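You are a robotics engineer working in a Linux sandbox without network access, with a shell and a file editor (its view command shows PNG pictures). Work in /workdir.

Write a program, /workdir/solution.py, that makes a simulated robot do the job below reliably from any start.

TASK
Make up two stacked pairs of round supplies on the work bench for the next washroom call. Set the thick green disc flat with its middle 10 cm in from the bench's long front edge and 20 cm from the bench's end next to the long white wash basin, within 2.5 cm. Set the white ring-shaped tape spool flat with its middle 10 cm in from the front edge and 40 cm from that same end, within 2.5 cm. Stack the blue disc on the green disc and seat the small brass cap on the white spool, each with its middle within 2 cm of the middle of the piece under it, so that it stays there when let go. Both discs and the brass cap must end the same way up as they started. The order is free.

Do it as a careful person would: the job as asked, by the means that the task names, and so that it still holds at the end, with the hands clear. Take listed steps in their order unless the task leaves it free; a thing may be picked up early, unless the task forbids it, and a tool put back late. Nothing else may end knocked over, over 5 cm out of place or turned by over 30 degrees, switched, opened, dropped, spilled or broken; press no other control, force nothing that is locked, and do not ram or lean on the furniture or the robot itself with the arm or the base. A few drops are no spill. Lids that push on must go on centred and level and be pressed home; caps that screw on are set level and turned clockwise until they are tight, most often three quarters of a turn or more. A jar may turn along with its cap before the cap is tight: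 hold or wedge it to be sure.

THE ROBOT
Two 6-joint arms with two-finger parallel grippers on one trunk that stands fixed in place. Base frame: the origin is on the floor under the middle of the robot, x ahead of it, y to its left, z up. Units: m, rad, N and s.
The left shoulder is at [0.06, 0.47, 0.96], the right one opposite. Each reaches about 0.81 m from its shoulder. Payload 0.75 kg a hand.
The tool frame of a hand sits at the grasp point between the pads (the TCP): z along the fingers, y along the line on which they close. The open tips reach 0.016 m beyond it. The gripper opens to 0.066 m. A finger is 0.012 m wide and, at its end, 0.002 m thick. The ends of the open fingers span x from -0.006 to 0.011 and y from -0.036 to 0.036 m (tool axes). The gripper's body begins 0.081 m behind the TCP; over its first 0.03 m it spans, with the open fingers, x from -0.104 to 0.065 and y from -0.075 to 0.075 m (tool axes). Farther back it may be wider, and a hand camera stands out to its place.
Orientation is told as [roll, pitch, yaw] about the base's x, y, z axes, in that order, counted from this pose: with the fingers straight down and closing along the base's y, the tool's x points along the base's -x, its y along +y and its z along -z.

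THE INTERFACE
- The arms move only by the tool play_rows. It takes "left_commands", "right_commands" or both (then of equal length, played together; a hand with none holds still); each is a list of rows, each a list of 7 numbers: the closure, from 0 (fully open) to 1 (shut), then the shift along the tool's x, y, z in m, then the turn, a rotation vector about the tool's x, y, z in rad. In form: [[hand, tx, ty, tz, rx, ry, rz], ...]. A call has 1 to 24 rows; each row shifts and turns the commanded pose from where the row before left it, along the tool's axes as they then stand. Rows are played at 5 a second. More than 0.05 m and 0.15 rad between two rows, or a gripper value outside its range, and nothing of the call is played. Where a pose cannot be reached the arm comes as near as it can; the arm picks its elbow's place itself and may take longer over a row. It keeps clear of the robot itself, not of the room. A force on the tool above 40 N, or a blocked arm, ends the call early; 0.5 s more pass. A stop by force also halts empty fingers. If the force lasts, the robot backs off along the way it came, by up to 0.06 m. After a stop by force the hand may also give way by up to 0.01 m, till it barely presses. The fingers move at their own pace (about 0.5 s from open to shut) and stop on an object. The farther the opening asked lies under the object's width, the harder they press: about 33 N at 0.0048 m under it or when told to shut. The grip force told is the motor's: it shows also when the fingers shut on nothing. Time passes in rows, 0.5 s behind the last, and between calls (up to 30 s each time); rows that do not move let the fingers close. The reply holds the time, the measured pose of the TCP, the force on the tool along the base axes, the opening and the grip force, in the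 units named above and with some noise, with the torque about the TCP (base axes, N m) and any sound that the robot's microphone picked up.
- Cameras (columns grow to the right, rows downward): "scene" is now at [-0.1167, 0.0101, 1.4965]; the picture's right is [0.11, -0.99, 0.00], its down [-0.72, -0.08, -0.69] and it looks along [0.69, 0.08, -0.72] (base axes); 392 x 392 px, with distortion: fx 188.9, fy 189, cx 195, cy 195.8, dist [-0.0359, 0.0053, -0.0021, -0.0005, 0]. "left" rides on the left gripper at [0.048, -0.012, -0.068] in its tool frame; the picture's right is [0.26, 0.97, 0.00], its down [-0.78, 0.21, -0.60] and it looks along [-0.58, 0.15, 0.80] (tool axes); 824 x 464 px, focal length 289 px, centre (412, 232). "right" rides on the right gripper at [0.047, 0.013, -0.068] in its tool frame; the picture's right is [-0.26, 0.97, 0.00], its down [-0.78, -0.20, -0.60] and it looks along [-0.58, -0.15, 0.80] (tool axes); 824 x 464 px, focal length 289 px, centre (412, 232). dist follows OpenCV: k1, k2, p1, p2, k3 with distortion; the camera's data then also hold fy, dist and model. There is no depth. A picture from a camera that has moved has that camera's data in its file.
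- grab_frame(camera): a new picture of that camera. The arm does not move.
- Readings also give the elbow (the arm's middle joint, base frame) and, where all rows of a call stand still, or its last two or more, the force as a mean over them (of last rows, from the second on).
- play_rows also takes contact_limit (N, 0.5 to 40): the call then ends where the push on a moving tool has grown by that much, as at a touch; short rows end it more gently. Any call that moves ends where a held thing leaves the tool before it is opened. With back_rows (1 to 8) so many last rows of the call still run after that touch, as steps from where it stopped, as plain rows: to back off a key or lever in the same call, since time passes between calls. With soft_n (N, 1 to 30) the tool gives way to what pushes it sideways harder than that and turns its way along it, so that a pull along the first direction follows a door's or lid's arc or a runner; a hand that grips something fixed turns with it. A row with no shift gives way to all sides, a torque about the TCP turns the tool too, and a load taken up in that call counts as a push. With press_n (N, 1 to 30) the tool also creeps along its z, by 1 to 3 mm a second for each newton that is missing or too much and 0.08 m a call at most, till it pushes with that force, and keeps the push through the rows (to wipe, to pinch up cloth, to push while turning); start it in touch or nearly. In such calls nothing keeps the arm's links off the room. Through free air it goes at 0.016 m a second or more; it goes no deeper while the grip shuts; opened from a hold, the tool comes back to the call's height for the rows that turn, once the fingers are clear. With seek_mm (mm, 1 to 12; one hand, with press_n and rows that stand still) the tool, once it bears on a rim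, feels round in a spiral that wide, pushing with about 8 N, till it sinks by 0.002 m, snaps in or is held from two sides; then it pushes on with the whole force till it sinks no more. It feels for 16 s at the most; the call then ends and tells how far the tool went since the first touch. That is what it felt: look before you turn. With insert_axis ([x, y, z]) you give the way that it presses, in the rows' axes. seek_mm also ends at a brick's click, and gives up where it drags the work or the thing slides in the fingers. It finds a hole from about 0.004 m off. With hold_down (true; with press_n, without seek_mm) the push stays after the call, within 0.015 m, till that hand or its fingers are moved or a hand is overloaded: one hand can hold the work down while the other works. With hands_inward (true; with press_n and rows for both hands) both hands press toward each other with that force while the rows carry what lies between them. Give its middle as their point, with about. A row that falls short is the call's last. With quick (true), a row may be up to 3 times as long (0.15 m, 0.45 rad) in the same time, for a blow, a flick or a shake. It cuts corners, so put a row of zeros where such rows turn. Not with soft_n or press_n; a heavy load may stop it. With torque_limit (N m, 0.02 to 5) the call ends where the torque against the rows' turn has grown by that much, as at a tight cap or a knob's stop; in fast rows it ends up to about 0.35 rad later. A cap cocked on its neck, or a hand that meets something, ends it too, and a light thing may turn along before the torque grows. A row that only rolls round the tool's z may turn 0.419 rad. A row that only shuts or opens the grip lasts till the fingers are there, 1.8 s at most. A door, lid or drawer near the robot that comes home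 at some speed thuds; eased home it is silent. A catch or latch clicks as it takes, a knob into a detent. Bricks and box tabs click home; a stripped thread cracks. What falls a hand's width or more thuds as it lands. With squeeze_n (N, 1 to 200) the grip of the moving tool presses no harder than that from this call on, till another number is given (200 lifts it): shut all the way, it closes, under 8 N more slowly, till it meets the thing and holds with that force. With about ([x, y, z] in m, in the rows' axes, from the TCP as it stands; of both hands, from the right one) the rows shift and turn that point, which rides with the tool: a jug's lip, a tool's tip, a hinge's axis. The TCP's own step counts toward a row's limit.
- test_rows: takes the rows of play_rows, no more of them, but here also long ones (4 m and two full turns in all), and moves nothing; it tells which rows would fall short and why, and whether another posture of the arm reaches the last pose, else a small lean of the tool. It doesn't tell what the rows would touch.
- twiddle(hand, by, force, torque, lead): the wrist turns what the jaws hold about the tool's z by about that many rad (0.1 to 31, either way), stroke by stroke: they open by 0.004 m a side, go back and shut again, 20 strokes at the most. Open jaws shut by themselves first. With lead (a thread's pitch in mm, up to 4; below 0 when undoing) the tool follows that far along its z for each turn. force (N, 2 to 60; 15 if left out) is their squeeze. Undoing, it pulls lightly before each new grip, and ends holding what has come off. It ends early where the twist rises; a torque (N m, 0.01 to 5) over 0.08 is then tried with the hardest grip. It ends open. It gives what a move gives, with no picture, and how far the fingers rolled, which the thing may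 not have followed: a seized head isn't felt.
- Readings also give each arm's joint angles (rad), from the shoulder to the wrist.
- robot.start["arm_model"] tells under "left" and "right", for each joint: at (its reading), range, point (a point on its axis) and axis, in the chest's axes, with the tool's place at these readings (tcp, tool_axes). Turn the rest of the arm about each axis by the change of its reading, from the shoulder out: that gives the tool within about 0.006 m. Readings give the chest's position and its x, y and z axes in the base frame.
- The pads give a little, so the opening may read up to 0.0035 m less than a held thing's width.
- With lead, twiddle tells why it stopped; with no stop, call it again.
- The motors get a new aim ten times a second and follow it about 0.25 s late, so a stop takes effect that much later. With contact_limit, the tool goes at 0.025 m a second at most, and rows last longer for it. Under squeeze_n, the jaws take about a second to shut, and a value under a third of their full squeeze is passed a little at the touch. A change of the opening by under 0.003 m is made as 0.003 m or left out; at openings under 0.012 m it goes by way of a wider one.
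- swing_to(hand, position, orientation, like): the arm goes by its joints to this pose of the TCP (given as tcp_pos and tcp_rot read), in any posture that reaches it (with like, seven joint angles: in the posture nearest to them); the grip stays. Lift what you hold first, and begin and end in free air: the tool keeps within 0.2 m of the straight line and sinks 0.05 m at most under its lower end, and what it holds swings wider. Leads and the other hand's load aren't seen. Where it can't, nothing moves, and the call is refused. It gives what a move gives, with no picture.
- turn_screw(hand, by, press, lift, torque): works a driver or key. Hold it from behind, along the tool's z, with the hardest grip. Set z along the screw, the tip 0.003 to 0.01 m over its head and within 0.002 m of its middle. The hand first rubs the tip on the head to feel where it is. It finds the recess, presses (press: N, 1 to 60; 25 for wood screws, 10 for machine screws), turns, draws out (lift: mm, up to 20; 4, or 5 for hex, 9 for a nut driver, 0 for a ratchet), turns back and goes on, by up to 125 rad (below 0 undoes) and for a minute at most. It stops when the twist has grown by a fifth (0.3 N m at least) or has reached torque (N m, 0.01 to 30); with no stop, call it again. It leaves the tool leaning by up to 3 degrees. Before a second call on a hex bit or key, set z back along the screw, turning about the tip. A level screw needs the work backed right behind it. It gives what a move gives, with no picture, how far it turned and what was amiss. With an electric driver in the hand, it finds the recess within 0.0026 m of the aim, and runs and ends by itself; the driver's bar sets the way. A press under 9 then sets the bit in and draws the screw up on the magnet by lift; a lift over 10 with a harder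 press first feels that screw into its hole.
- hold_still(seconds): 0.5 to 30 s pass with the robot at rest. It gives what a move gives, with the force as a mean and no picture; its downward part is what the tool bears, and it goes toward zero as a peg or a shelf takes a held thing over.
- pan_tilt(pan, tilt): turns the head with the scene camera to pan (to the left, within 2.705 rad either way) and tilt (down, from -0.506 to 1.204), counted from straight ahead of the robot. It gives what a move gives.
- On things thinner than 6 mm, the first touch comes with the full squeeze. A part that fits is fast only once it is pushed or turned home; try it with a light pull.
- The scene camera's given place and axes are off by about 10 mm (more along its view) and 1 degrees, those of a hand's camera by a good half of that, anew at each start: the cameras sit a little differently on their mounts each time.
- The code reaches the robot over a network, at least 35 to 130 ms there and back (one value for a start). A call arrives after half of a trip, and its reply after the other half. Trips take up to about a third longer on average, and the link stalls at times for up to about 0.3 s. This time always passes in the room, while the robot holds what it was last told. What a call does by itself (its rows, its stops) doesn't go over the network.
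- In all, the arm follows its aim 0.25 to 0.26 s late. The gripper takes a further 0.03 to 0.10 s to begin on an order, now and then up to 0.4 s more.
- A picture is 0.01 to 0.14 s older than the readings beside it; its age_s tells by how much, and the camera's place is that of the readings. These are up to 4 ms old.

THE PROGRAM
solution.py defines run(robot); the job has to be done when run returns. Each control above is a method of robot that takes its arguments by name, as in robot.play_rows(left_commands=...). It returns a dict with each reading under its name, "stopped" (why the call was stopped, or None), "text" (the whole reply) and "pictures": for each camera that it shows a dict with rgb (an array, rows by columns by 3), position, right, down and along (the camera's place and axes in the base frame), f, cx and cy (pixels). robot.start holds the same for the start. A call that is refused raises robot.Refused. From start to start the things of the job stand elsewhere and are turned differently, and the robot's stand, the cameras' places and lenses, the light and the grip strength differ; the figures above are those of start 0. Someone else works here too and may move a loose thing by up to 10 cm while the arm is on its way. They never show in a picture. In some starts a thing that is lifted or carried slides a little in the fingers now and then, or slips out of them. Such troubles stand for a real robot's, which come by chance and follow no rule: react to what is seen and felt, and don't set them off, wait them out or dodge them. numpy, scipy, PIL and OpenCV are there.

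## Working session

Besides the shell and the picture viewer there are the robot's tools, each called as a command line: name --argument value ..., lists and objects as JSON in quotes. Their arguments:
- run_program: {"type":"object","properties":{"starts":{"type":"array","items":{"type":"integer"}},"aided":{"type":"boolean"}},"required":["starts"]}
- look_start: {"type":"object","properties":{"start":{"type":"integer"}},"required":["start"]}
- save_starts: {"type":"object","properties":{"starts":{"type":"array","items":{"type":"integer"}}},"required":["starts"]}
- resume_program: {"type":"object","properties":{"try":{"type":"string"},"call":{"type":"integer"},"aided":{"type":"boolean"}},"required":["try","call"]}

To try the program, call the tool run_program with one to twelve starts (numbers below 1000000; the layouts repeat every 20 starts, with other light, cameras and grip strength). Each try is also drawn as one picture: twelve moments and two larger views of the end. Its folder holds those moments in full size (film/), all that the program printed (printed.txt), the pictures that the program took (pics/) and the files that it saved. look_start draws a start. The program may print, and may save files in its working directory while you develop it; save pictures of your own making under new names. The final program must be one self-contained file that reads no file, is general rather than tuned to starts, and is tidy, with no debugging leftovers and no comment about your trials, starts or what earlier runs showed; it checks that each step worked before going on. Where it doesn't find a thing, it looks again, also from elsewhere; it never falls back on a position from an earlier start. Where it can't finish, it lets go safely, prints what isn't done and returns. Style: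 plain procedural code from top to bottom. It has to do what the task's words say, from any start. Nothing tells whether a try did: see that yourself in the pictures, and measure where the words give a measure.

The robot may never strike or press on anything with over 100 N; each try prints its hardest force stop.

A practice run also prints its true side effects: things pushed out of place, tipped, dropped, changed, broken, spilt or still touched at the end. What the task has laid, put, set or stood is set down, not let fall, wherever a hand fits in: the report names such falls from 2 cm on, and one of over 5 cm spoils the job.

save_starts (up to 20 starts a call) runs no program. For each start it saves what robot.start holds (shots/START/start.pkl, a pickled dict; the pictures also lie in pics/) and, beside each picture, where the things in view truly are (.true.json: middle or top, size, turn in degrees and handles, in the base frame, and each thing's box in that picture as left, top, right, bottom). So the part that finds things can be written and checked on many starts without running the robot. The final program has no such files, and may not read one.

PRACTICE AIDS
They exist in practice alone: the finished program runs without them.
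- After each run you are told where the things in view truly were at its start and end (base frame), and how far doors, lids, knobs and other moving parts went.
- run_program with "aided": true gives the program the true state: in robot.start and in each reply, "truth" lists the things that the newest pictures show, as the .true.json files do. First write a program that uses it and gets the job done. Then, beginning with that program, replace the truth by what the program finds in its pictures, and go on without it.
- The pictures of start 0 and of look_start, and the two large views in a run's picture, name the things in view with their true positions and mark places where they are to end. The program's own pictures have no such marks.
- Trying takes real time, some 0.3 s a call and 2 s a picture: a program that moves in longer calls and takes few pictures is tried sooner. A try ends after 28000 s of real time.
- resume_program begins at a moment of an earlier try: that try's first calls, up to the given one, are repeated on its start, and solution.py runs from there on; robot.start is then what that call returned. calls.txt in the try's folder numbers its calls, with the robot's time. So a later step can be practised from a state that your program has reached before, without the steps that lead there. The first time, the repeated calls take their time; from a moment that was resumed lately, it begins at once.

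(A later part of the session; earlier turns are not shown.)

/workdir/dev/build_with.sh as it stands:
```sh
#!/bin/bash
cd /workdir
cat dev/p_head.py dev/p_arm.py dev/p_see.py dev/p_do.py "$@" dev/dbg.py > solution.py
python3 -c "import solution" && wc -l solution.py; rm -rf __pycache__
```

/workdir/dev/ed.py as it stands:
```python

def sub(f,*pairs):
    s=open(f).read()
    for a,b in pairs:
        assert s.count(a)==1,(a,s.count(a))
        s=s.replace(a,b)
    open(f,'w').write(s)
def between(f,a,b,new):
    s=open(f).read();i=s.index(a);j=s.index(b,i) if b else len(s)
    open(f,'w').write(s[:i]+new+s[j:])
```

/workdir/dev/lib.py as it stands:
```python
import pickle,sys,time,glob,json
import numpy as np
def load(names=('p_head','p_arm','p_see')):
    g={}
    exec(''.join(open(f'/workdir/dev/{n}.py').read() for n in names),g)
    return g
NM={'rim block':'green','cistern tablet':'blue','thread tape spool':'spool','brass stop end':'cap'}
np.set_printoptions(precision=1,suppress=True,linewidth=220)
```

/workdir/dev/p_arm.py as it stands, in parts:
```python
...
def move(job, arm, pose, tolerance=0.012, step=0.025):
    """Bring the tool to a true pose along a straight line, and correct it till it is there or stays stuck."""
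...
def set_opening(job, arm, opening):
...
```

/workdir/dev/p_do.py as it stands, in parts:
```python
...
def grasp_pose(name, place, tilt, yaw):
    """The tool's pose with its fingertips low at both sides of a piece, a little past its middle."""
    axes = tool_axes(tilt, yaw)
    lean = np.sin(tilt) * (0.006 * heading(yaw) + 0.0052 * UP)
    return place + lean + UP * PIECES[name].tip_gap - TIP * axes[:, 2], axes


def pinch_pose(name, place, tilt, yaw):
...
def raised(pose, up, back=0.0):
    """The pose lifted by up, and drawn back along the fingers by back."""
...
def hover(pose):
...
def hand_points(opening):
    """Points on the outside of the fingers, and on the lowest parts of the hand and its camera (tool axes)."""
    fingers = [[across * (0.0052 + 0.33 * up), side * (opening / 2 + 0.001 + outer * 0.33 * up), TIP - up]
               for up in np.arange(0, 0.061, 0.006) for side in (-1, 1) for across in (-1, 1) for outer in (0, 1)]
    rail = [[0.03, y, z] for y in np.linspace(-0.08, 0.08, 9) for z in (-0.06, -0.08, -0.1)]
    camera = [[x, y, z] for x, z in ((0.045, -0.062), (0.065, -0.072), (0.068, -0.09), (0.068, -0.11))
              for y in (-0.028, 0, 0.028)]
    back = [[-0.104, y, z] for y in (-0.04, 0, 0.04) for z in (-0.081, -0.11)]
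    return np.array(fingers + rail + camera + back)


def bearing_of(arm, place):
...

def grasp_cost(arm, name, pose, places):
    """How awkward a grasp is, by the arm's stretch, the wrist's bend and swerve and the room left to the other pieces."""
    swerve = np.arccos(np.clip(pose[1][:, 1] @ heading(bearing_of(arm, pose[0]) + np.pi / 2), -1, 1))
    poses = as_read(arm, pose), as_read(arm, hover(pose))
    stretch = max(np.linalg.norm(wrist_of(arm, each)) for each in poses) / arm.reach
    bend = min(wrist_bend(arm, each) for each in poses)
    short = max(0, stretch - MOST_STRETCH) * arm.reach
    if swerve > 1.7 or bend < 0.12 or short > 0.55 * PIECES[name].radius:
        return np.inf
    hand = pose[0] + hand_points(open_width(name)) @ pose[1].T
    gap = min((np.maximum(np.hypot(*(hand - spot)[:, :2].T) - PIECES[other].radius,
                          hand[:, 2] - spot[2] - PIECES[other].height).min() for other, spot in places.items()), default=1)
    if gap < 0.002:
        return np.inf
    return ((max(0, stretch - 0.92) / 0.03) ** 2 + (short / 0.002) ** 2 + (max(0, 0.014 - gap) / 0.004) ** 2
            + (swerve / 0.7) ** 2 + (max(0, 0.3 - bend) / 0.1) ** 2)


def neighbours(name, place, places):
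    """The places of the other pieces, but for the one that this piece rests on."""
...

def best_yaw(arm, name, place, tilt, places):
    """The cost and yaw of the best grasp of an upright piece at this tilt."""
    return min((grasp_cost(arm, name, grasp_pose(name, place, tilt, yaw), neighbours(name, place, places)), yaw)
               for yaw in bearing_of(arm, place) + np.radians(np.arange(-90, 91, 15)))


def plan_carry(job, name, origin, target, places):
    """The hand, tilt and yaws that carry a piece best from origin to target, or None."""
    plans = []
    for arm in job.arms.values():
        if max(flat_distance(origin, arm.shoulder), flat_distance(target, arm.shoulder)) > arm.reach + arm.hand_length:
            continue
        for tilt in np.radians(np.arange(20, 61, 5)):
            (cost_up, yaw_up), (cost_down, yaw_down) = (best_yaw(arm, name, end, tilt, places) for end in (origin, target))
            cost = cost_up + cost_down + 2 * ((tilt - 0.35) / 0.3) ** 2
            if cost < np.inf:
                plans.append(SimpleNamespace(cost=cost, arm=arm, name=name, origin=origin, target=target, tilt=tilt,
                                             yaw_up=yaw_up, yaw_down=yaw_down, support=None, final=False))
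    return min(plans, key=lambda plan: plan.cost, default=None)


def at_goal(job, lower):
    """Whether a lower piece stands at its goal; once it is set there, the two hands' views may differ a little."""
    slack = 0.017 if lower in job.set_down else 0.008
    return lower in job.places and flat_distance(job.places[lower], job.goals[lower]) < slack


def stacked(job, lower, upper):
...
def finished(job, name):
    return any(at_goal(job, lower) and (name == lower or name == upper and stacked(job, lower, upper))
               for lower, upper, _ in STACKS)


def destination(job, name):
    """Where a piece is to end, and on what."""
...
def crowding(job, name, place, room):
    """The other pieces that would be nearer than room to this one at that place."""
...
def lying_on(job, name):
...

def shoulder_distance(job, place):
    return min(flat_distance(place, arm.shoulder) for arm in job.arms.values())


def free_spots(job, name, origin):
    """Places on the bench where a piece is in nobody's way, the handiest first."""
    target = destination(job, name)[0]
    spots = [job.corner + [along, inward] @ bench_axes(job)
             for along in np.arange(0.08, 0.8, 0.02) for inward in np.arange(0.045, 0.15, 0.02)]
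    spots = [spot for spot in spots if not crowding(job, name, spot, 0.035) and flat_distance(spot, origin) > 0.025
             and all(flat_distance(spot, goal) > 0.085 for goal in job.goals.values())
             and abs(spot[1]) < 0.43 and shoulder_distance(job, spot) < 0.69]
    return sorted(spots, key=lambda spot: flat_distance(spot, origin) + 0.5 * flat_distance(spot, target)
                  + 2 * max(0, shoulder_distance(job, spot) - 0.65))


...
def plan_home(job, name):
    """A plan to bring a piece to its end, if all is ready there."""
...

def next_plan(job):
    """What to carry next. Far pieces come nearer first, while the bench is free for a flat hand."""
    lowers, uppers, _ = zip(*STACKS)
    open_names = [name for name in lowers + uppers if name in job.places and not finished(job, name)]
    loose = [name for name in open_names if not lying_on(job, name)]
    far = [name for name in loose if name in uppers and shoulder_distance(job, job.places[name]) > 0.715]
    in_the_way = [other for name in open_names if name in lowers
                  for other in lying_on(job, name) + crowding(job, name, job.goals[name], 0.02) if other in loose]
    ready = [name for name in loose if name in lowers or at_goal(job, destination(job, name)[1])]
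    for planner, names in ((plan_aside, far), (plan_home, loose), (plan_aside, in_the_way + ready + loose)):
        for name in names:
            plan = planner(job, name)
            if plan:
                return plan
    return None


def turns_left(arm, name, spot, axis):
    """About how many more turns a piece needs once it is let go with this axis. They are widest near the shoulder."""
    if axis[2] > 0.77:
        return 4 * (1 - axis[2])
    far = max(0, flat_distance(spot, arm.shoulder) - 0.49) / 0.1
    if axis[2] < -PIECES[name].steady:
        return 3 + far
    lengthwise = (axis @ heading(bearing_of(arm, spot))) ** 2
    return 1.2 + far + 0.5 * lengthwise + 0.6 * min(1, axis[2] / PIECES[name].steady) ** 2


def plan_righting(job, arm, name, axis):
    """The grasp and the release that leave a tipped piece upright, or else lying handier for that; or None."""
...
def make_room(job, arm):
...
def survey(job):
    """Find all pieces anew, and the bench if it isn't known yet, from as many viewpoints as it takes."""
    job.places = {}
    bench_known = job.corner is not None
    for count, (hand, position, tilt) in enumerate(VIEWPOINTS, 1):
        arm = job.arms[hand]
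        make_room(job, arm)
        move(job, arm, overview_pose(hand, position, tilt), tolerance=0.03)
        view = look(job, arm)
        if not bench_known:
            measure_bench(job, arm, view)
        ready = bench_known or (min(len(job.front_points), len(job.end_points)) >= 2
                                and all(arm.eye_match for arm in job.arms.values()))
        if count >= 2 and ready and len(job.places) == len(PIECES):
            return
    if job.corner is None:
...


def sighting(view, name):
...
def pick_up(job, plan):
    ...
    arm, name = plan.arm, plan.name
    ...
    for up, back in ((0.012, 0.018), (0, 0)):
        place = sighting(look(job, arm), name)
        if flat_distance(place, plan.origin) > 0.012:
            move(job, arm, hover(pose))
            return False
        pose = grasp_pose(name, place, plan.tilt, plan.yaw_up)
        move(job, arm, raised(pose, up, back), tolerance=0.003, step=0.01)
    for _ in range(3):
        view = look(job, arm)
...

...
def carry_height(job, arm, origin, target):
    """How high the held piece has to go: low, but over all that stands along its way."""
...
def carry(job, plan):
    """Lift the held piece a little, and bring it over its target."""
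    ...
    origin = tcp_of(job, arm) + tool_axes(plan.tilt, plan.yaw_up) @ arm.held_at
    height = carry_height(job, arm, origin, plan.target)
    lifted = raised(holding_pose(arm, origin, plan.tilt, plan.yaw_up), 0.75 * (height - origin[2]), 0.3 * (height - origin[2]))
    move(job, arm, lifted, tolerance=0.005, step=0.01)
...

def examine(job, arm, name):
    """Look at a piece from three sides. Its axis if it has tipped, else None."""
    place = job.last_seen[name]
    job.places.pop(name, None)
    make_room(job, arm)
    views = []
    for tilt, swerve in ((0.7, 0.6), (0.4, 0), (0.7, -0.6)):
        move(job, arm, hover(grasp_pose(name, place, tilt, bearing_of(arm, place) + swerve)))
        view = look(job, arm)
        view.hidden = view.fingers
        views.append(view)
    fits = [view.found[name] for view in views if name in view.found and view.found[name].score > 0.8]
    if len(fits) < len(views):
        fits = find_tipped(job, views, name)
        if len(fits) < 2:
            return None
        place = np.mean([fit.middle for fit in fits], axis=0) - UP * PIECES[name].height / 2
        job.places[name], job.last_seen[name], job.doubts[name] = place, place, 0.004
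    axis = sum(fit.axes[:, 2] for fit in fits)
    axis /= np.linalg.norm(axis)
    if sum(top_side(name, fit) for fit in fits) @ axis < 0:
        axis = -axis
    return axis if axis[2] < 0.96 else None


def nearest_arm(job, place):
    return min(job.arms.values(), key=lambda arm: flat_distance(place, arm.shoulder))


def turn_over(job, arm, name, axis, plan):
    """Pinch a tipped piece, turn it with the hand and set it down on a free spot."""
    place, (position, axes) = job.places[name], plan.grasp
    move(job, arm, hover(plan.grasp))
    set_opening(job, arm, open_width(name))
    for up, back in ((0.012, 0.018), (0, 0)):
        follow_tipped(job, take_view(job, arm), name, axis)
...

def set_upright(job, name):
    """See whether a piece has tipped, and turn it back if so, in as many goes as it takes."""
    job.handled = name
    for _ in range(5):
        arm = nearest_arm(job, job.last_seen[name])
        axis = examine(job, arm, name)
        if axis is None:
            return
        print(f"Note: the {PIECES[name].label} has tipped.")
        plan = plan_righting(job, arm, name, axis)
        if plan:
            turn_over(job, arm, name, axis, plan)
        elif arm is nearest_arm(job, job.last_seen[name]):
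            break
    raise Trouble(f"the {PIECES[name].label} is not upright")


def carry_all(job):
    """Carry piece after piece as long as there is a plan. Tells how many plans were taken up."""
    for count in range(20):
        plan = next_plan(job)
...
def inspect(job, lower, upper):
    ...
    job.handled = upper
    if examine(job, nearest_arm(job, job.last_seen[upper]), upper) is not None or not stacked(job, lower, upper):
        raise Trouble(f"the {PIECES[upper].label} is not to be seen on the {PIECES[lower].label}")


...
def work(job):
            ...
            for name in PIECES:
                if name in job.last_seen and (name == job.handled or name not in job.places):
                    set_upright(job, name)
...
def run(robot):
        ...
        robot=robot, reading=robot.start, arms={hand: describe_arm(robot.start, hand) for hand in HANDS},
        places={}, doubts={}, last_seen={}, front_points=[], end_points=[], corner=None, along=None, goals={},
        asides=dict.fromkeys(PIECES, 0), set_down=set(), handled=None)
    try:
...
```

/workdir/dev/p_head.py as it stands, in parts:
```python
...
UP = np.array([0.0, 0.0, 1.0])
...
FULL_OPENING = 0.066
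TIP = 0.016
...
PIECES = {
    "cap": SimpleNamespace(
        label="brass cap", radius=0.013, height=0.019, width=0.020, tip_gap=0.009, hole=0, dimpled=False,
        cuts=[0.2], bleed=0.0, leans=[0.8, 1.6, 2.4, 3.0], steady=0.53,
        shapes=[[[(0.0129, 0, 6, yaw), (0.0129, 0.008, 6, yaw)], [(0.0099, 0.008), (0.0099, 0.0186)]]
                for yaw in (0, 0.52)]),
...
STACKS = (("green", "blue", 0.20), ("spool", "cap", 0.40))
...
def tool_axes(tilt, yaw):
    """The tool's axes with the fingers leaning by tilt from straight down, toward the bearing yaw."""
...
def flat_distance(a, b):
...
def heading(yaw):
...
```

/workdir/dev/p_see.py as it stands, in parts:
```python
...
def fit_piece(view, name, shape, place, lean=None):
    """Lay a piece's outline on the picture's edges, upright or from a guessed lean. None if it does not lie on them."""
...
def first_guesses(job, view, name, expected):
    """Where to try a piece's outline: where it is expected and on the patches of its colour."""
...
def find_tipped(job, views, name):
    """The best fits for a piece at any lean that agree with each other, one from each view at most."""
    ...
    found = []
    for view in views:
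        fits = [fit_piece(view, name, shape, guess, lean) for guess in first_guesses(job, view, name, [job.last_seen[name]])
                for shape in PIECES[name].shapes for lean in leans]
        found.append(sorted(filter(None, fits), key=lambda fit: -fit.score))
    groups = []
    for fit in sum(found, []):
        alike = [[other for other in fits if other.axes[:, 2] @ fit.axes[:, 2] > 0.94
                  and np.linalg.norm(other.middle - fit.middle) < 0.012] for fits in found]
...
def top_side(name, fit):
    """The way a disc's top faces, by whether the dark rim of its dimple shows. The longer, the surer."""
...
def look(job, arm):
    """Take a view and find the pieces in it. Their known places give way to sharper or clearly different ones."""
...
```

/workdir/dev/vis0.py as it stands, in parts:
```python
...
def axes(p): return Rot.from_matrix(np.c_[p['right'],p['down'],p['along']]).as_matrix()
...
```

```bash
cd /workdir; python3 - <<'E'
import sys; sys.path.insert(0,'dev')
from ed import *
f='dev/p_do.py'
sub(f,
('''    axes = tool_axes(tilt, yaw)
    lean = np.sin(tilt) * (0.006 * heading(yaw) + 0.0052 * UP)
    return place + lean + UP * PIECES[name].tip_gap - TIP * axes[:, 2], axes
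''','''    axes = tool_axes(tilt, yaw)
    lean = np.sin(tilt) * (0.006 * heading(yaw) + 0.0052 * UP)
    camera_clear = 0.002 + 0.06 * np.sin(tilt) - 0.106 * np.cos(tilt)
    return place + lean + UP * max(PIECES[name].tip_gap, camera_clear) - TIP * axes[:, 2], axes
'''),
('((0.045, -0.062), (0.065, -0.072), (0.068, -0.09), (0.068, -0.11))','((0.048, -0.062), (0.057, -0.075), (0.066, -0.09), (0.068, -0.11))'),
('''def grasp_cost(arm, name, pose, places):
''','''def nearest_arm(job, place):
    return min(job.arms.values(), key=lambda arm: flat_distance(place, arm.shoulder))


def shoulder_distance(job, place):
    return flat_distance(place, nearest_arm(job, place).shoulder)


def grasp_cost(arm, name, pose, places, sliding=False):
'''),
('''    if swerve > 1.7 or bend < 0.12 or short > 0.55 * PIECES[name].radius:
''','''    if swerve > 1.7 or bend < 0.12 or short > 0.006 + sliding * 0.45 * PIECES[name].radius:
'''),
('''def shoulder_distance(job, place):
    return min(flat_distance(place, arm.shoulder) for arm in job.arms.values())


''','''def far_pieces(job):
    """The pieces that only a flat hand reaches, each with the stretch of bench that the hand needs before it."""
    backs = np.linspace(0.04, 0.18, 8)[:, None]
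    return {name: place - backs * heading(bearing_of(nearest_arm(job, place), place))
            for name, place in job.places.items() if 0.715 < shoulder_distance(job, place) < 0.82}


'''),
('''def nearest_arm(job, place):
    return min(job.arms.values(), key=lambda arm: flat_distance(place, arm.shoulder))


def turn_over(''','def turn_over('),
('''    target = destination(job, name)[0]
    spots = [''','''    target = destination(job, name)[0]
    needed = [point for other, stretch in far_pieces(job).items() if other != name for point in stretch]
    spots = ['''),
('''             and all(flat_distance(spot, goal) > 0.085 for goal in job.goals.values())
''','''             and all(flat_distance(spot, point) > 0.085 for point in [*job.goals.values(), *needed])
'''),
('''        place = sighting(look(job, arm), name)
        if flat_distance(place, plan.origin) > 0.012:
            move(job, arm, hover(pose))
            return False
        pose = grasp_pose(name, place, plan.tilt, plan.yaw_up)
        move(job, arm, raised(pose, up, back), tolerance=0.003, step=0.01)
''','''        place = job.places[name] = sighting(look(job, arm), name)
        seen = grasp_pose(name, place, plan.tilt, plan.yaw_up)
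        if (flat_distance(place, plan.origin) > 0.012
                or grasp_cost(arm, name, seen, neighbours(name, place, job.places), plan.sliding) == np.inf):
            move(job, arm, hover(pose))
            return False
        move(job, arm, raised(seen, up, back), tolerance=0.003, step=0.01)
'''),
('''    height = carry_height(job, arm, origin, plan.target)
    lifted''','''    height = origin[2] + 0.004 if plan.sliding else carry_height(job, arm, origin, plan.target)
    lifted'''),
('''                                   support=None, final=False)
            carry(''','''                                   sliding=False, support=None, final=False)
            carry('''),
)
between(f,'def best_yaw(','def at_goal(','''def best_yaw(arm, name, place, tilt, places, sliding=False):
    """The cost and yaw of the best grasp of an upright piece at this tilt."""
    others = neighbours(name, place, places)
    return min((grasp_cost(arm, name, grasp_pose(name, place, tilt, yaw), others, sliding), yaw)
               for yaw in bearing_of(arm, place) + np.radians(np.arange(-90, 91, 15)))


def plan_carry(job, name, origin, target, places, sliding=False):
    """The hand, tilt and yaws that take a piece best from origin to target, or None. A looser grip does to slide it."""
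    plans = []
    for arm in job.arms.values():
        if max(flat_distance(origin, arm.shoulder), flat_distance(target, arm.shoulder)) > 0.82:
            continue
        for tilt in np.radians([50, 55, 60, 64] if sliding else range(20, 56, 5)):
            cost_up, yaw_up = best_yaw(arm, name, origin, tilt, places, sliding)
            cost_down, yaw_down = best_yaw(arm, name, target, tilt, places, sliding)
            cost = cost_up + cost_down + 2 * ((tilt - 0.35) / 0.3) ** 2
            if cost < np.inf:
                plans.append(SimpleNamespace(
                    cost=cost, arm=arm, name=name, origin=origin, target=target, tilt=tilt, yaw_up=yaw_up,
                    yaw_down=yaw_down, sliding=sliding, support=None, final=False))
    return min(plans, key=lambda plan: plan.cost, default=None)


''')
between(f,'def next_plan(','def turns_left(','''def plan_nearer(job, name):
    """A plan to slide a piece that is too far for a good grip a little toward the shoulder."""
    origin = job.places[name]
    target = origin - 0.035 * heading(bearing_of(nearest_arm(job, origin), origin))
    if shoulder_distance(job, origin) < 0.755 or crowding(job, name, target, 0.01):
        return None
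    return plan_carry(job, name, origin, target, job.places, sliding=True)


def next_plan(job):
    """What to move next. Far pieces come first, and what keeps a flat hand from them makes way."""
    lowers, uppers, _ = zip(*STACKS)
    movable = [name for name in lowers + uppers
               if name in job.places and name not in job.tipped and not lying_on(job, name)]
    loose = [name for name in movable if not finished(job, name)]
    far = {name: stretch for name, stretch in far_pieces(job).items() if name in loose}
    hindering = {other for name, stretch in far.items() for point in stretch for other in crowding(job, name, point, 0.025)}
    in_the_way = {other for name in lowers if name in job.places and not finished(job, name)
                  for other in lying_on(job, name) + crowding(job, name, job.goals[name], 0.02)}
    ready = [name for name in loose if name in lowers or at_goal(job, destination(job, name)[1])]
    for planner, names in ((plan_home, far), (plan_aside, far), (plan_nearer, far),
                           (plan_aside, [name for name in movable if name in hindering and job.asides[name] < 3]),
                           (plan_home, loose),
                           (plan_aside, [name for name in loose if name in in_the_way] + ready + loose)):
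        for name in names:
            plan = planner(job, name)
            if plan:
                return plan
    return None


''')
sub(f,
('''    return any(at_goal(job, lower) and (name == lower or name == upper and stacked(job, lower, upper))
               for lower, upper, _ in STACKS)
''','''    return name not in job.tipped and any(
        at_goal(job, lower) and (name == lower or name == upper and stacked(job, lower, upper))
        for lower, upper, _ in STACKS)
'''),
('''    job.places = {}
    bench_known''','''    job.places, job.overviews = {}, []
    bench_known'''),
('''        view = look(job, arm)
        if not bench_known:
''','''        view = look(job, arm)
        job.overviews.append(view)
        if not bench_known:
'''),
('''        places={}, doubts={}, last_seen={}, front_points=[], end_points=[], corner=None, along=None, goals={},
        asides=dict.fromkeys(PIECES, 0), set_down=set(), handled=None)''',
'''        places={}, doubts={}, last_seen={}, overviews=[], front_points=[], end_points=[], corner=None, along=None,
        goals={}, asides=dict.fromkeys(PIECES, 0), set_down=set(), tipped=set(), handled=None)'''),
)
between(f,'def examine(','def turn_over(','''def examine(job, arm, name):
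    """Look at a piece from three sides. Its axis, or None if it is not to be made out where it was last seen."""
    place, half = job.last_seen[name], UP * PIECES[name].height / 2
    job.places.pop(name, None)
    make_room(job, arm)
    views = []
    for tilt, swerve in ((0.7, 0.6), (0.4, 0), (0.7, -0.6)):
        move(job, arm, hover(grasp_pose(name, place, tilt, bearing_of(arm, place) + swerve)))
        views.append(look(job, arm))
    fits = [view.found[name] for view in views if name in view.found and view.found[name].score > 0.8]
    if len(fits) < len(views):
        fits = find_tipped(job, views, name)
        glimpses = fits or find_tipped(job, job.overviews, name)
        if glimpses:
            job.last_seen[name] = np.mean([fit.middle for fit in glimpses], axis=0) - half
        if len(fits) < 2:
            return None
        job.places[name], job.doubts[name] = job.last_seen[name], 0.004
    axis = sum(fit.axes[:, 2] for fit in fits)
    axis /= np.linalg.norm(axis)
    if sum(top_side(name, fit) for fit in fits) @ axis < 0:
        axis = -axis
    job.tipped = job.tipped | {name} if axis[2] < 0.96 else job.tipped - {name}
    return axis


''')
between(f,'def set_upright(','def carry_all(','''def set_upright(job, name):
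    """See whether a piece has tipped, and turn it back if so, in as many goes as it takes."""
    job.handled = name
    for _ in range(8):
        place = job.last_seen[name]
        arm = nearest_arm(job, place)
        axis = examine(job, arm, name)
        plan = None
        if axis is not None:
            if name not in job.tipped:
                return
            print(f"Note: the {PIECES[name].label} has tipped.")
            plan = plan_righting(job, arm, name, axis)
        if plan:
            turn_over(job, arm, name, axis, plan)
        elif flat_distance(place, job.last_seen[name]) < 0.02:
            return


''')
sub(f,
('''    if examine(job, nearest_arm(job, job.last_seen[upper]), upper) is not None or not stacked(job, lower, upper):
''','''    examine(job, nearest_arm(job, job.last_seen[upper]), upper)
    if upper in job.tipped or not stacked(job, lower, upper):
'''),
('(name == job.handled or name not in job.places)','(name == job.handled or name in job.tipped or name not in job.places)'),
)
sub('dev/p_see.py',('''    for view in views:
        fits = [fit_piece(view, name, shape, guess, lean) for guess in first_guesses(job, view, name, [job.last_seen[name]])
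                for shape in PIECES[name].shapes for lean in leans]
''','''    for view in views:
        view.hidden = view.fingers
        guesses = [guess for guess in first_guesses(job, view, name, [job.last_seen[name]])
                   if flat_distance(guess, job.last_seen[name]) < 0.25]
        fits = [fit_piece(view, name, shape, guess, lean)
                for guess, shape, lean in product(guesses, PIECES[name].shapes, leans)]
'''))
E
cat > dev/an27.py <<'E'
# offline planner sim with one disturbance at the first approach
import sys,pickle,glob,json,copy
sys.path.insert(0,'/workdir/dev')
import numpy as np
from types import SimpleNamespace as NS
from lib import NM
src=sys.argv[3] if len(sys.argv)>3 else '/workdir/dev'
g={};exec(''.join(open(f'{src}/{n}.py').read() for n in ('p_head','p_arm','p_see','p_do')),g)
ends={**dict.fromkeys((0,3,4,6,9,11,13,18),-.26),**dict.fromkeys((1,5,7,8,12,14,15,16,17,19),-.31),2:-.36,10:-.36}
def make(s,rng):
    st=pickle.load(open(f'/workdir/shots/{s}/start.pkl','rb'));P={}
    for f in glob.glob(f'/workdir/shots/{s}/pics/*.true.json'):
        T=json.load(open(f));T=T['things'] if isinstance(T,dict) and 'things' in T else T
        for t in T:
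            if t['name'] in NM:P[NM[t['name']]]=np.r_[t['centre'][:2],.862]
    job=NS(arms={h:g['describe_arm'](st,h) for h in('left','right')},places=P,doubts={},last_seen={},corner=np.array([.5,ends[s],.862]),along=np.array([0,1.,0]),asides=dict.fromkeys(P,0),set_down=set(),tipped=set())
    for a in job.arms.values(): a.twist=g['turn'](rng.normal(0,.03,3));a.level=.862
    job.goals={l:job.corner+[e,.1]@g['bench_axes'](job) for l,_,e in g['STACKS']}
    return job
rng=np.random.default_rng(int(sys.argv[2]));res=[]
for k in range(int(sys.argv[1])):
    s=k%20;job=make(s,rng)
    if len(job.places)<4: continue
    who=rng.choice(['blue','blue','green','cap','spool']);done=False;seq=[];far=None
    for i in range(20):
        p=g['next_plan'](job)
        if not p: break
        if p.name==who and not done:
            done=True;best=None
            for _ in range(200):
                q=job.places[who]+rng.uniform(.07,.1)*g['heading'](rng.uniform(-1.3,1.3))
                if .53<q[0]<.755 and q[1]>ends[s]+.03 and g['shoulder_distance'](job,q)<.805 and not g['crowding'](job,who,q,.01): job.places[who]=q;break
            far=g['shoulder_distance'](job,job.places[who]);at=job.places[who][:2].round(3);seq.append('!');continue
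        job.places[p.name]=p.target;job.asides[p.name]+=not p.final;job.set_down.discard(p.name)
        if p.final: job.set_down.add(p.name)
        seq.append(p.name[0]+p.arm.hand[0].upper()+('' if p.final else '~' if getattr(p,'sliding',0) else '>')+'%.0f/%.0f'%(np.degrees(p.tilt),p.cost))
    left=g['left_over'](job);res.append(not left)
    if left or far>.74 or len(seq)>7: print(s,who,at,'%.3f'%far,' '.join(seq),'FAIL %s'%left if left else '',flush=True)
print(sum(res),len(res))
E
(time python3 dev/an27.py 100 1 > /tmp/new.txt 2>&1) 2>&1 | grep real & (python3 dev/an27.py 100 1 dev/bak4 > /tmp/old.txt 2>&1); wait; cat /tmp/old.txt; echo; cat /tmp/new.txt
```

```text
real	6m44.461s
0 blue [0.7 0.1] 0.744 gR30/1 sL25/0 cL25/0 ! bL>55/19 bR35/2 
6 green [ 0.7 -0.1] 0.759 ! sL25/0 cL25/0 gR>55/12 gR35/2 bL>30/1 bR40/3 
11 blue [ 0.7 -0. ] 0.804 ! gR35/2 sL25/0 cL25/0 FAIL ['blue disc']
0 blue [0.7 0. ] 0.751 gR35/3 sL25/0 cL25/0 ! bL>50/11 bR40/3 
14 blue [0.6 0. ] 0.750 gR30/1 sL30/1 ! bL>50/12 bR30/1 cL30/1 
17 blue [ 0.7 -0.1] 0.743 ! bR>50/10 gR30/1 sL30/1 bR30/1 cL30/1 
18 blue [0.7 0. ] 0.769 gR35/2 sL25/0 cL25/0 ! bL>55/18 bR35/2 
0 blue [0.7 0. ] 0.767 gR35/2 sL25/0 cL25/0 ! bL>55/20 bR40/3 
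3 green [ 0.7 -0.1] 0.751 ! sL25/0 cL25/0 gR>50/10 gR35/2 bL>35/7 bR35/2 
4 blue [ 0.7 -0. ] 0.768 gR35/2 sL25/0 cL25/0 ! FAIL ['blue disc']
9 blue [0.7 0.1] 0.788 ! bL>60/22 gR35/2 sL25/0 bR35/2 cL25/0 
15 blue [0.6 0. ] 0.745 gR25/1 sL30/1 ! bL>45/9 bR30/1 cL30/1 
17 blue [0.7 0. ] 0.768 ! bL>55/13 gR30/1 sL30/1 bR30/1 cL30/1 
18 blue [ 0.7 -0. ] 0.748 gR35/2 sL25/0 cL25/0 ! bR>45/13 bR40/3 
4 blue [0.7 0. ] 0.777 gR35/2 sL25/0 cL25/0 ! bL>60/25 bR35/2 
8 blue [0.7 0.1] 0.778 ! bL>60/16 gR30/1 sL30/1 bR30/2 cL30/1 
9 blue [ 0.7 -0. ] 0.790 ! bR>60/34 gR35/2 sL25/0 bR40/3 cL30/1 
11 blue [0.7 0.1] 0.760 ! bL>55/14 gR35/2 sL25/0 bR40/3 cL30/1 
17 blue [ 0.7 -0.1] 0.782 ! bR>60/18 gR25/0 sL30/1 bR30/1 cL30/1 
4 blue [0.7 0.1] 0.760 gR35/2 sL25/0 cL25/0 ! bL>60/27 bR40/3 
9 blue [0.7 0.1] 0.782 ! bL>60/18 gR35/2 sL25/0 bR35/2 cL25/0 
11 blue [0.7 0.1] 0.755 ! bL>50/10 gR35/2 sL20/0 bR35/2 cL25/0 
98 100

0 blue [0.7 0.1] 0.744 gR30/1 sL25/0 cL25/0 ! bL>55/19 bR35/2 
6 green [ 0.7 -0.1] 0.759 ! gR>55/12 gR35/2 sL25/0 cL25/0 bL>30/1 bR40/3 
11 blue [ 0.7 -0. ] 0.804 ! bR~64/85 bR>55/16 gR35/2 sL25/0 bR35/2 cL25/0 
0 blue [0.7 0. ] 0.751 gR35/3 sL25/0 cL25/0 ! bL>50/11 bR40/3 
14 blue [0.6 0. ] 0.750 gR30/1 sL30/1 ! bL>50/12 bR30/1 cL30/1 
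17 blue [ 0.7 -0.1] 0.743 ! bR>50/10 gR30/1 sL30/1 bR30/1 cL30/1 
18 blue [0.7 0. ] 0.769 gR35/2 sL25/0 cL25/0 ! bL>55/18 bR35/2 
0 blue [0.7 0. ] 0.767 gR35/2 sL25/0 cL25/0 ! bL>55/20 bR40/3 
3 green [ 0.7 -0.1] 0.751 ! gR>50/10 gR35/2 sL25/0 cL25/0 bL>35/7 bR35/2 
4 blue [ 0.7 -0. ] 0.768 gR35/2 sL25/0 cL25/0 ! gR>35/2 bR>55/14 gR35/2 bR40/3 
9 blue [0.7 0.1] 0.788 ! bL~60/22 bL>50/10 gR35/2 sL25/0 bR35/2 cL25/0 
15 blue [0.6 0. ] 0.745 gR25/1 sL30/1 ! bL>45/9 bR30/1 cL30/1 
17 blue [0.7 0. ] 0.768 ! bL>55/13 gR30/1 sL30/1 bR30/1 cL30/1 
18 blue [ 0.7 -0. ] 0.748 gR35/2 sL25/0 cL25/0 ! bR>45/14 bR40/3 
4 blue [0.7 0. ] 0.777 gR35/2 sL25/0 cL25/0 ! bL~55/57 bL>50/16 bR35/2 
8 blue [0.7 0.1] 0.778 ! bL>55/17 gR30/1 sL30/1 bR30/1 cL30/1 
9 blue [ 0.7 -0. ] 0.790 ! bR~64/28 bR>55/13 gR35/2 sL25/0 bR40/3 cL30/1 
11 blue [0.7 0.1] 0.760 ! bL>55/14 gR35/2 sL25/0 bR40/3 cL30/1 
17 blue [ 0.7 -0.1] 0.782 ! bR~60/18 bR>50/9 gR25/0 sL30/1 bR30/1 cL30/1 
4 blue [0.7 0.1] 0.760 gR35/2 sL25/0 cL25/0 ! cL>25/0 bL>50/20 bR40/3 cL25/0 
9 blue [0.7 0.1] 0.782 ! bL~60/18 bL>50/9 gR35/2 sL25/0 bR35/2 cL25/0 
11 blue [0.7 0.1] 0.755 ! bL>50/10 gR35/2 sL20/0 bR35/2 cL25/0 
100 100
```

```bash
cd /workdir; cat > dev/hook_far.py <<'E'

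# ---- test hook: shove the blue disc far out first
_next_plan=next_plan;_st={}
def shove(job,name,dist,g):
    place=job.places[name];arm=nearest_arm(job,place);make_room(job,arm);yaw=bearing_of(arm,place)
    P=lambda p,t:grasp_pose(name,p,t,yaw)
    t0=np.radians(45 if flat_distance(place,arm.shoulder)<.72 else 52)
    move(job,arm,hover(P(place-0.033*heading(yaw),t0)))
    place=sighting(look(job,arm),name);yaw=bearing_of(arm,place)
    set_opening(job,arm,0.026)
    move(job,arm,raised(P(place-0.033*heading(yaw),t0),0.003),tolerance=0.003,step=0.01)
    end=place+(dist-flat_distance(place,arm.shoulder))*heading(yaw)
    move(job,arm,raised(P(end-0.024*heading(yaw),np.radians(58)),0.003),tolerance=0.003,step=0.01)
    move(job,arm,raised(P(end-0.04*heading(yaw),np.radians(55)),0.06))
    set_opening(job,arm,FULL_OPENING);job.last_seen[name]=end;del job.places[name]
    p=sighting(look(job,arm),name)
    print('SHOVED to',p*1e3,'%.3f'%flat_distance(p,arm.shoulder))
def next_plan(job):
    if not _st:
        g=np.random.default_rng(SEED+int(1e4*abs(job.robot.start['left_tcp_pos'][0])))
        _st['first']=['green','spool'] if g.uniform()<.5 else []
        shove(job,'blue',g.uniform(.778,.803),g)
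    for n in list(_st['first']):
        if n in job.places and not finished(job,n):
            p=plan_home(job,n)
            if p: return p
        _st['first'].remove(n)
    return _next_plan(job)
E
echo "SEED=1" > /tmp/seed.py; dev/build_with.sh /tmp/seed.py dev/hook_far.py
python3 - <<'E'
import json,glob,numpy as np
for s in range(20):
    for f in glob.glob(f'/workdir/shots/{s}/pics/*scene*.true.json'):
        T=json.load(open(f)); T=T['things'] if isinstance(T,dict) and 'things' in T else T
        for t in T:
            if t['name']=='cistern tablet':
                p=np.array(t['centre'][:2]);sh=min(([.06,.47],[.06,-.47]),key=lambda q:np.hypot(*(p-q)));d=np.hypot(*(p-sh))
                print(s,p,round(d,3),(sh+(p-sh)*.795/d).round(3))
E
```

```text
1439 solution.py
0 [0.615 0.074] 0.682 [0.707 0.008]
1 [ 0.603 -0.042] 0.691 [0.684 0.022]
2 [ 0.53  -0.207] 0.539 [ 0.754 -0.082]
3 [0.6   0.073] 0.67 [ 0.701 -0.001]
4 [0.617 0.024] 0.714 [ 0.681 -0.027]
5 [0.53  0.001] 0.664 [ 0.623 -0.092]
6 [0.535 0.161] 0.567 [0.726 0.036]
7 [0.528 0.009] 0.657 [ 0.626 -0.088]
8 [ 0.66  -0.005] 0.759 [0.688 0.017]
9 [0.664 0.03 ] 0.747 [0.703 0.002]
10 [ 0.639 -0.082] 0.697 [ 0.72  -0.027]
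11 [0.678 0.056] 0.744 [0.72  0.028]
12 [ 0.601 -0.048] 0.686 [0.687 0.019]
13 [0.549 0.029] 0.658 [ 0.65  -0.062]
14 [ 0.575 -0.022] 0.683 [0.66  0.052]
15 [0.57 0.02] 0.68 [ 0.656 -0.056]
16 [ 0.531 -0.028] 0.646 [0.64  0.074]
17 [ 0.656 -0.046] 0.731 [ 0.708 -0.009]
18 [0.613 0.056] 0.691 [ 0.696 -0.006]
19 [ 0.524 -0.062] 0.618 [0.657 0.055]
```

run_program --starts '[0,3,9,10,11,17]' --aided true

```text
start 0: the program ran to its end; ended at 859 s after 466 calls; force stops 47, the hardest at 40 N; side effects: none; picture: runs/027_start0/film.png
truly, at the start (base frame, m): rim block middle [0.563, -0.231, 0.871], turned 148.0 degrees; thread tape spool middle [0.592, 0.421, 0.867], turned -105.0 degrees; cistern tablet middle [0.615, 0.074, 0.869], turned 67.0 degrees; brass stop end middle [0.582, 0.268, 0.869], turned 98.0 degrees
truly, at the end (base frame, m): rim block middle [0.598, -0.062, 0.871], turned 160.0 degrees; thread tape spool middle [0.6, 0.14, 0.867], turned -131.0 degrees; cistern tablet middle [0.706, 0.009, 0.869], turned 72.0 degrees; brass stop end middle [0.582, 0.268, 0.869], turned 98.0 degrees
truly, parts that move: kitchen scale tare button slides from 0 (shut) to 2 (open) mm: -0 at the start, -0 to -0 on the way, -0 at the end; floor cleaner trigger turns from 0 (shut) to 20 (open) degrees: -0 at the start, -0 to -0 on the way, -0 at the end; glass cleaner trigger turns from 0 (shut) to 20 (open) degrees: -0 at the start, -0 to -0 on the way, -0 at the end; scrubber on-off key slides from 0 (shut) to 4 (open) mm: -0 at the start, -0 to -0 on the way, -0 at the end; scrubber brush turns from 0 (shut) to 360 (open) degrees: 0 at the start, 0 to 0 on the way, 0 at the end
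SHOVED to [710.3  13.8 869.4] 0.794
Note: the left hand stays 0.046 m off its way.
Note: the left hand stays 0.054 m off its way.
Note: the left hand stays 0.034 m off its way.
Note: the left hand stays 0.048 m off its way.
Note: the left hand stays 0.038 m off its way.
Note: the left hand stays 0.040 m off its way.
Note: the left hand stays 0.045 m off its way.
Note: the left hand stays 0.033 m off its way.
Note: the left hand stays 0.045 m off its way.
Note: the left hand stays 0.068 m off its way.
Note: the left hand stays 0.031 m off its way.
Note: the left hand stays 0.050 m off its way.
Not in place: brass cap, blue disc.

start 3: the program ran to its end; ended at 939 s after 581 calls; force stops 1, the hardest at 40 N; side effects: none; picture: runs/027_start3/film.png
truly, at the start (base frame, m): rim block middle [0.645, -0.182, 0.871], turned 100.0 degrees; thread tape spool middle [0.553, 0.407, 0.867], turned 73.0 degrees; cistern tablet middle [0.6, 0.073, 0.869], turned 162.0 degrees; brass stop end middle [0.549, 0.272, 0.869], turned -47.0 degrees
truly, at the end (base frame, m): rim block middle [0.601, -0.06, 0.871], turned 112.0 degrees; thread tape spool middle [0.605, 0.138, 0.867], turned 35.0 degrees; cistern tablet middle [0.726, 0.003, 0.869], turned 117.0 degrees; brass stop end middle [0.604, 0.136, 0.884], turned -55.0 degrees
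truly, parts that move: kitchen scale tare button slides from 0 (shut) to 2 (open) mm: -0 at the start, -0 to -0 on the way, -0 at the end; floor cleaner trigger turns from 0 (shut) to 20 (open) degrees: -0 at the start, -0 to -0 on the way, -0 at the end; glass cleaner trigger turns from 0 (shut) to 20 (open) degrees: -0 at the start, -0 to -0 on the way, -0 at the end; sprayer relief button slides from 0 (shut) to 4 (open) mm: -0 at the start, -0 to -0 on the way, -0 at the end; scrubber brush turns from 0 (shut) to 360 (open) degrees: 0 at the start, 0 to 0 on the way, 0 at the end
SHOVED to [702.   -0.9 860.7] 0.796
Note: the fingers missed the blue disc.
Note: the fingers missed the blue disc.
Not in place: blue disc.

start 9: the program ran to its end; ended at 303 s after 167 calls; force stops 2, the hardest at 40 N; side effects: none; picture: runs/027_start9/film.png
truly, at the start (base frame, m): rim block middle [0.602, -0.168, 0.871], turned 151.0 degrees; thread tape spool middle [0.562, 0.294, 0.867], turned 74.0 degrees; cistern tablet middle [0.664, 0.03, 0.869], turned 115.0 degrees; brass stop end middle [0.56, 0.229, 0.869], turned -51.0 degrees
truly, at the end (base frame, m): rim block middle [0.602, -0.061, 0.871], turned 159.0 degrees; thread tape spool middle [0.603, 0.143, 0.867], turned 63.0 degrees; cistern tablet middle [0.602, -0.061, 0.891], turned 137.0 degrees; brass stop end middle [0.605, 0.14, 0.884], turned -55.0 degrees
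truly, parts that move: kitchen scale tare button slides from 0 (shut) to 2 (open) mm: -0 at the start, -0 to -0 on the way, -0 at the end; floor cleaner trigger turns from 0 (shut) to 20 (open) degrees: -0 at the start, -0 to -0 on the way, -0 at the end; glass cleaner trigger turns from 0 (shut) to 20 (open) degrees: -0 at the start, -0 to -0 on the way, -0 at the end
SHOVED to [690.8  11.1 867.4] 0.780
Both stacks are in place.

start 10: the program ran to its end; ended at 631 s after 404 calls; force stops 0; side effects: none; picture: runs/027_start10/film.png
truly, at the start (base frame, m): rim block middle [0.629, -0.309, 0.871], turned 49.0 degrees; thread tape spool middle [0.553, 0.171, 0.867], turned -110.0 degrees; cistern tablet middle [0.639, -0.082, 0.869], turned -32.0 degrees; brass stop end middle [0.564, 0.099, 0.869], turned 154.0 degrees
truly, at the end (base frame, m): rim block middle [0.601, -0.158, 0.871], turned 58.0 degrees; thread tape spool middle [0.609, 0.037, 0.867], turned -118.0 degrees; cistern tablet middle [0.735, -0.019, 0.869], turned -18.0 degrees; brass stop end middle [0.607, 0.036, 0.884], turned 152.0 degrees
truly, parts that move: floor cleaner trigger turns from 0 (shut) to 20 (open) degrees: -0 at the start, -0 to -0 on the way, -0 at the end; kitchen scale tare button slides from 0 (shut) to 2 (open) mm: -0 at the start, -0 to -0 on the way, -0 at the end; glass cleaner trigger turns from 0 (shut) to 20 (open) degrees: -0 at the start, -0 to -0 on the way, -0 at the end; dosing pump slides from 0 (shut) to 30 (open) mm: -0 at the start, -0 to -0 on the way, -0 at the end
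SHOVED to [721.1 -29.6 862.1] 0.795
Note: the right hand stays 0.011 m off its way.
Note: the fingers missed the blue disc.
Note: the green disc slipped out of the right hand.
Note: the green disc slipped out of the right hand.
Not in place: blue disc.

start 11: the program ran to its end; ended at 805 s after 479 calls; force stops 11, the hardest at 40 N; side effects: none; picture: runs/027_start11/film.png
truly, at the start (base frame, m): rim block middle [0.536, -0.174, 0.871], turned 99.0 degrees; thread tape spool middle [0.577, 0.373, 0.867], turned -62.0 degrees; cistern tablet middle [0.678, 0.056, 0.869], turned -30.0 degrees; brass stop end middle [0.57, 0.28, 0.869], turned -168.0 degrees
truly, at the end (base frame, m): rim block middle [0.607, -0.06, 0.871], turned 103.0 degrees; thread tape spool middle [0.603, 0.15, 0.867], turned -98.0 degrees; cistern tablet middle [0.735, 0.018, 0.869], turned -11.0 degrees; brass stop end middle [0.604, 0.149, 0.884], turned -173.0 degrees
truly, parts that move: kitchen scale tare button slides from 0 (shut) to 2 (open) mm: -0 at the start, -0 to -0 on the way, -0 at the end; floor cleaner trigger turns from 0 (shut) to 20 (open) degrees: -0 at the start, -0 to -0 on the way, -0 at the end; glass cleaner trigger turns from 0 (shut) to 20 (open) degrees: -0 at the start, -0 to -0 on the way, -0 at the end; scrubber on-off key slides from 0 (shut) to 4 (open) mm: -0 at the start, -0 to -0 on the way, -0 at the end; scrubber brush turns from 0 (shut) to 360 (open) degrees: 0 at the start, 0 to 0 on the way, 0 at the end; dosing pump slides from 0 (shut) to 30 (open) mm: -0 at the start, -0 to -0 on the way, -0 at the end
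SHOVED to [725.4  19.7 869.1] 0.803
Note: the fingers missed the blue disc.
Not in place: blue disc.

start 17: the program ran to its end; ended at 364 s after 205 calls; force stops 2, the hardest at 40 N; side effects: none; picture: runs/027_start17/film.png
truly, at the start (base frame, m): rim block middle [0.642, -0.261, 0.871], turned -16.0 degrees; thread tape spool middle [0.552, 0.288, 0.867], turned 4.0 degrees; cistern tablet middle [0.656, -0.046, 0.869], turned 90.0 degrees; brass stop end middle [0.546, 0.135, 0.869], turned -114.0 degrees
truly, at the end (base frame, m): rim block middle [0.607, -0.111, 0.871], turned -3.0 degrees; thread tape spool middle [0.602, 0.086, 0.867], turned -13.0 degrees; cistern tablet middle [0.605, -0.109, 0.891], turned 84.0 degrees; brass stop end middle [0.605, 0.085, 0.884], turned -119.0 degrees
truly, parts that move: floor cleaner trigger turns from 0 (shut) to 20 (open) degrees: -0 at the start, -0 to -0 on the way, -0 at the end; kitchen scale tare button slides from 0 (shut) to 2 (open) mm: -0 at the start, -0 to -0 on the way, -0 at the end; glass cleaner trigger turns from 0 (shut) to 20 (open) degrees: -0 at the start, -0 to -0 on the way, -0 at the end
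SHOVED to [694.4  -7.6 862.9] 0.785
Note: the blue disc slipped out of the right hand.
Both stacks are in place.
```

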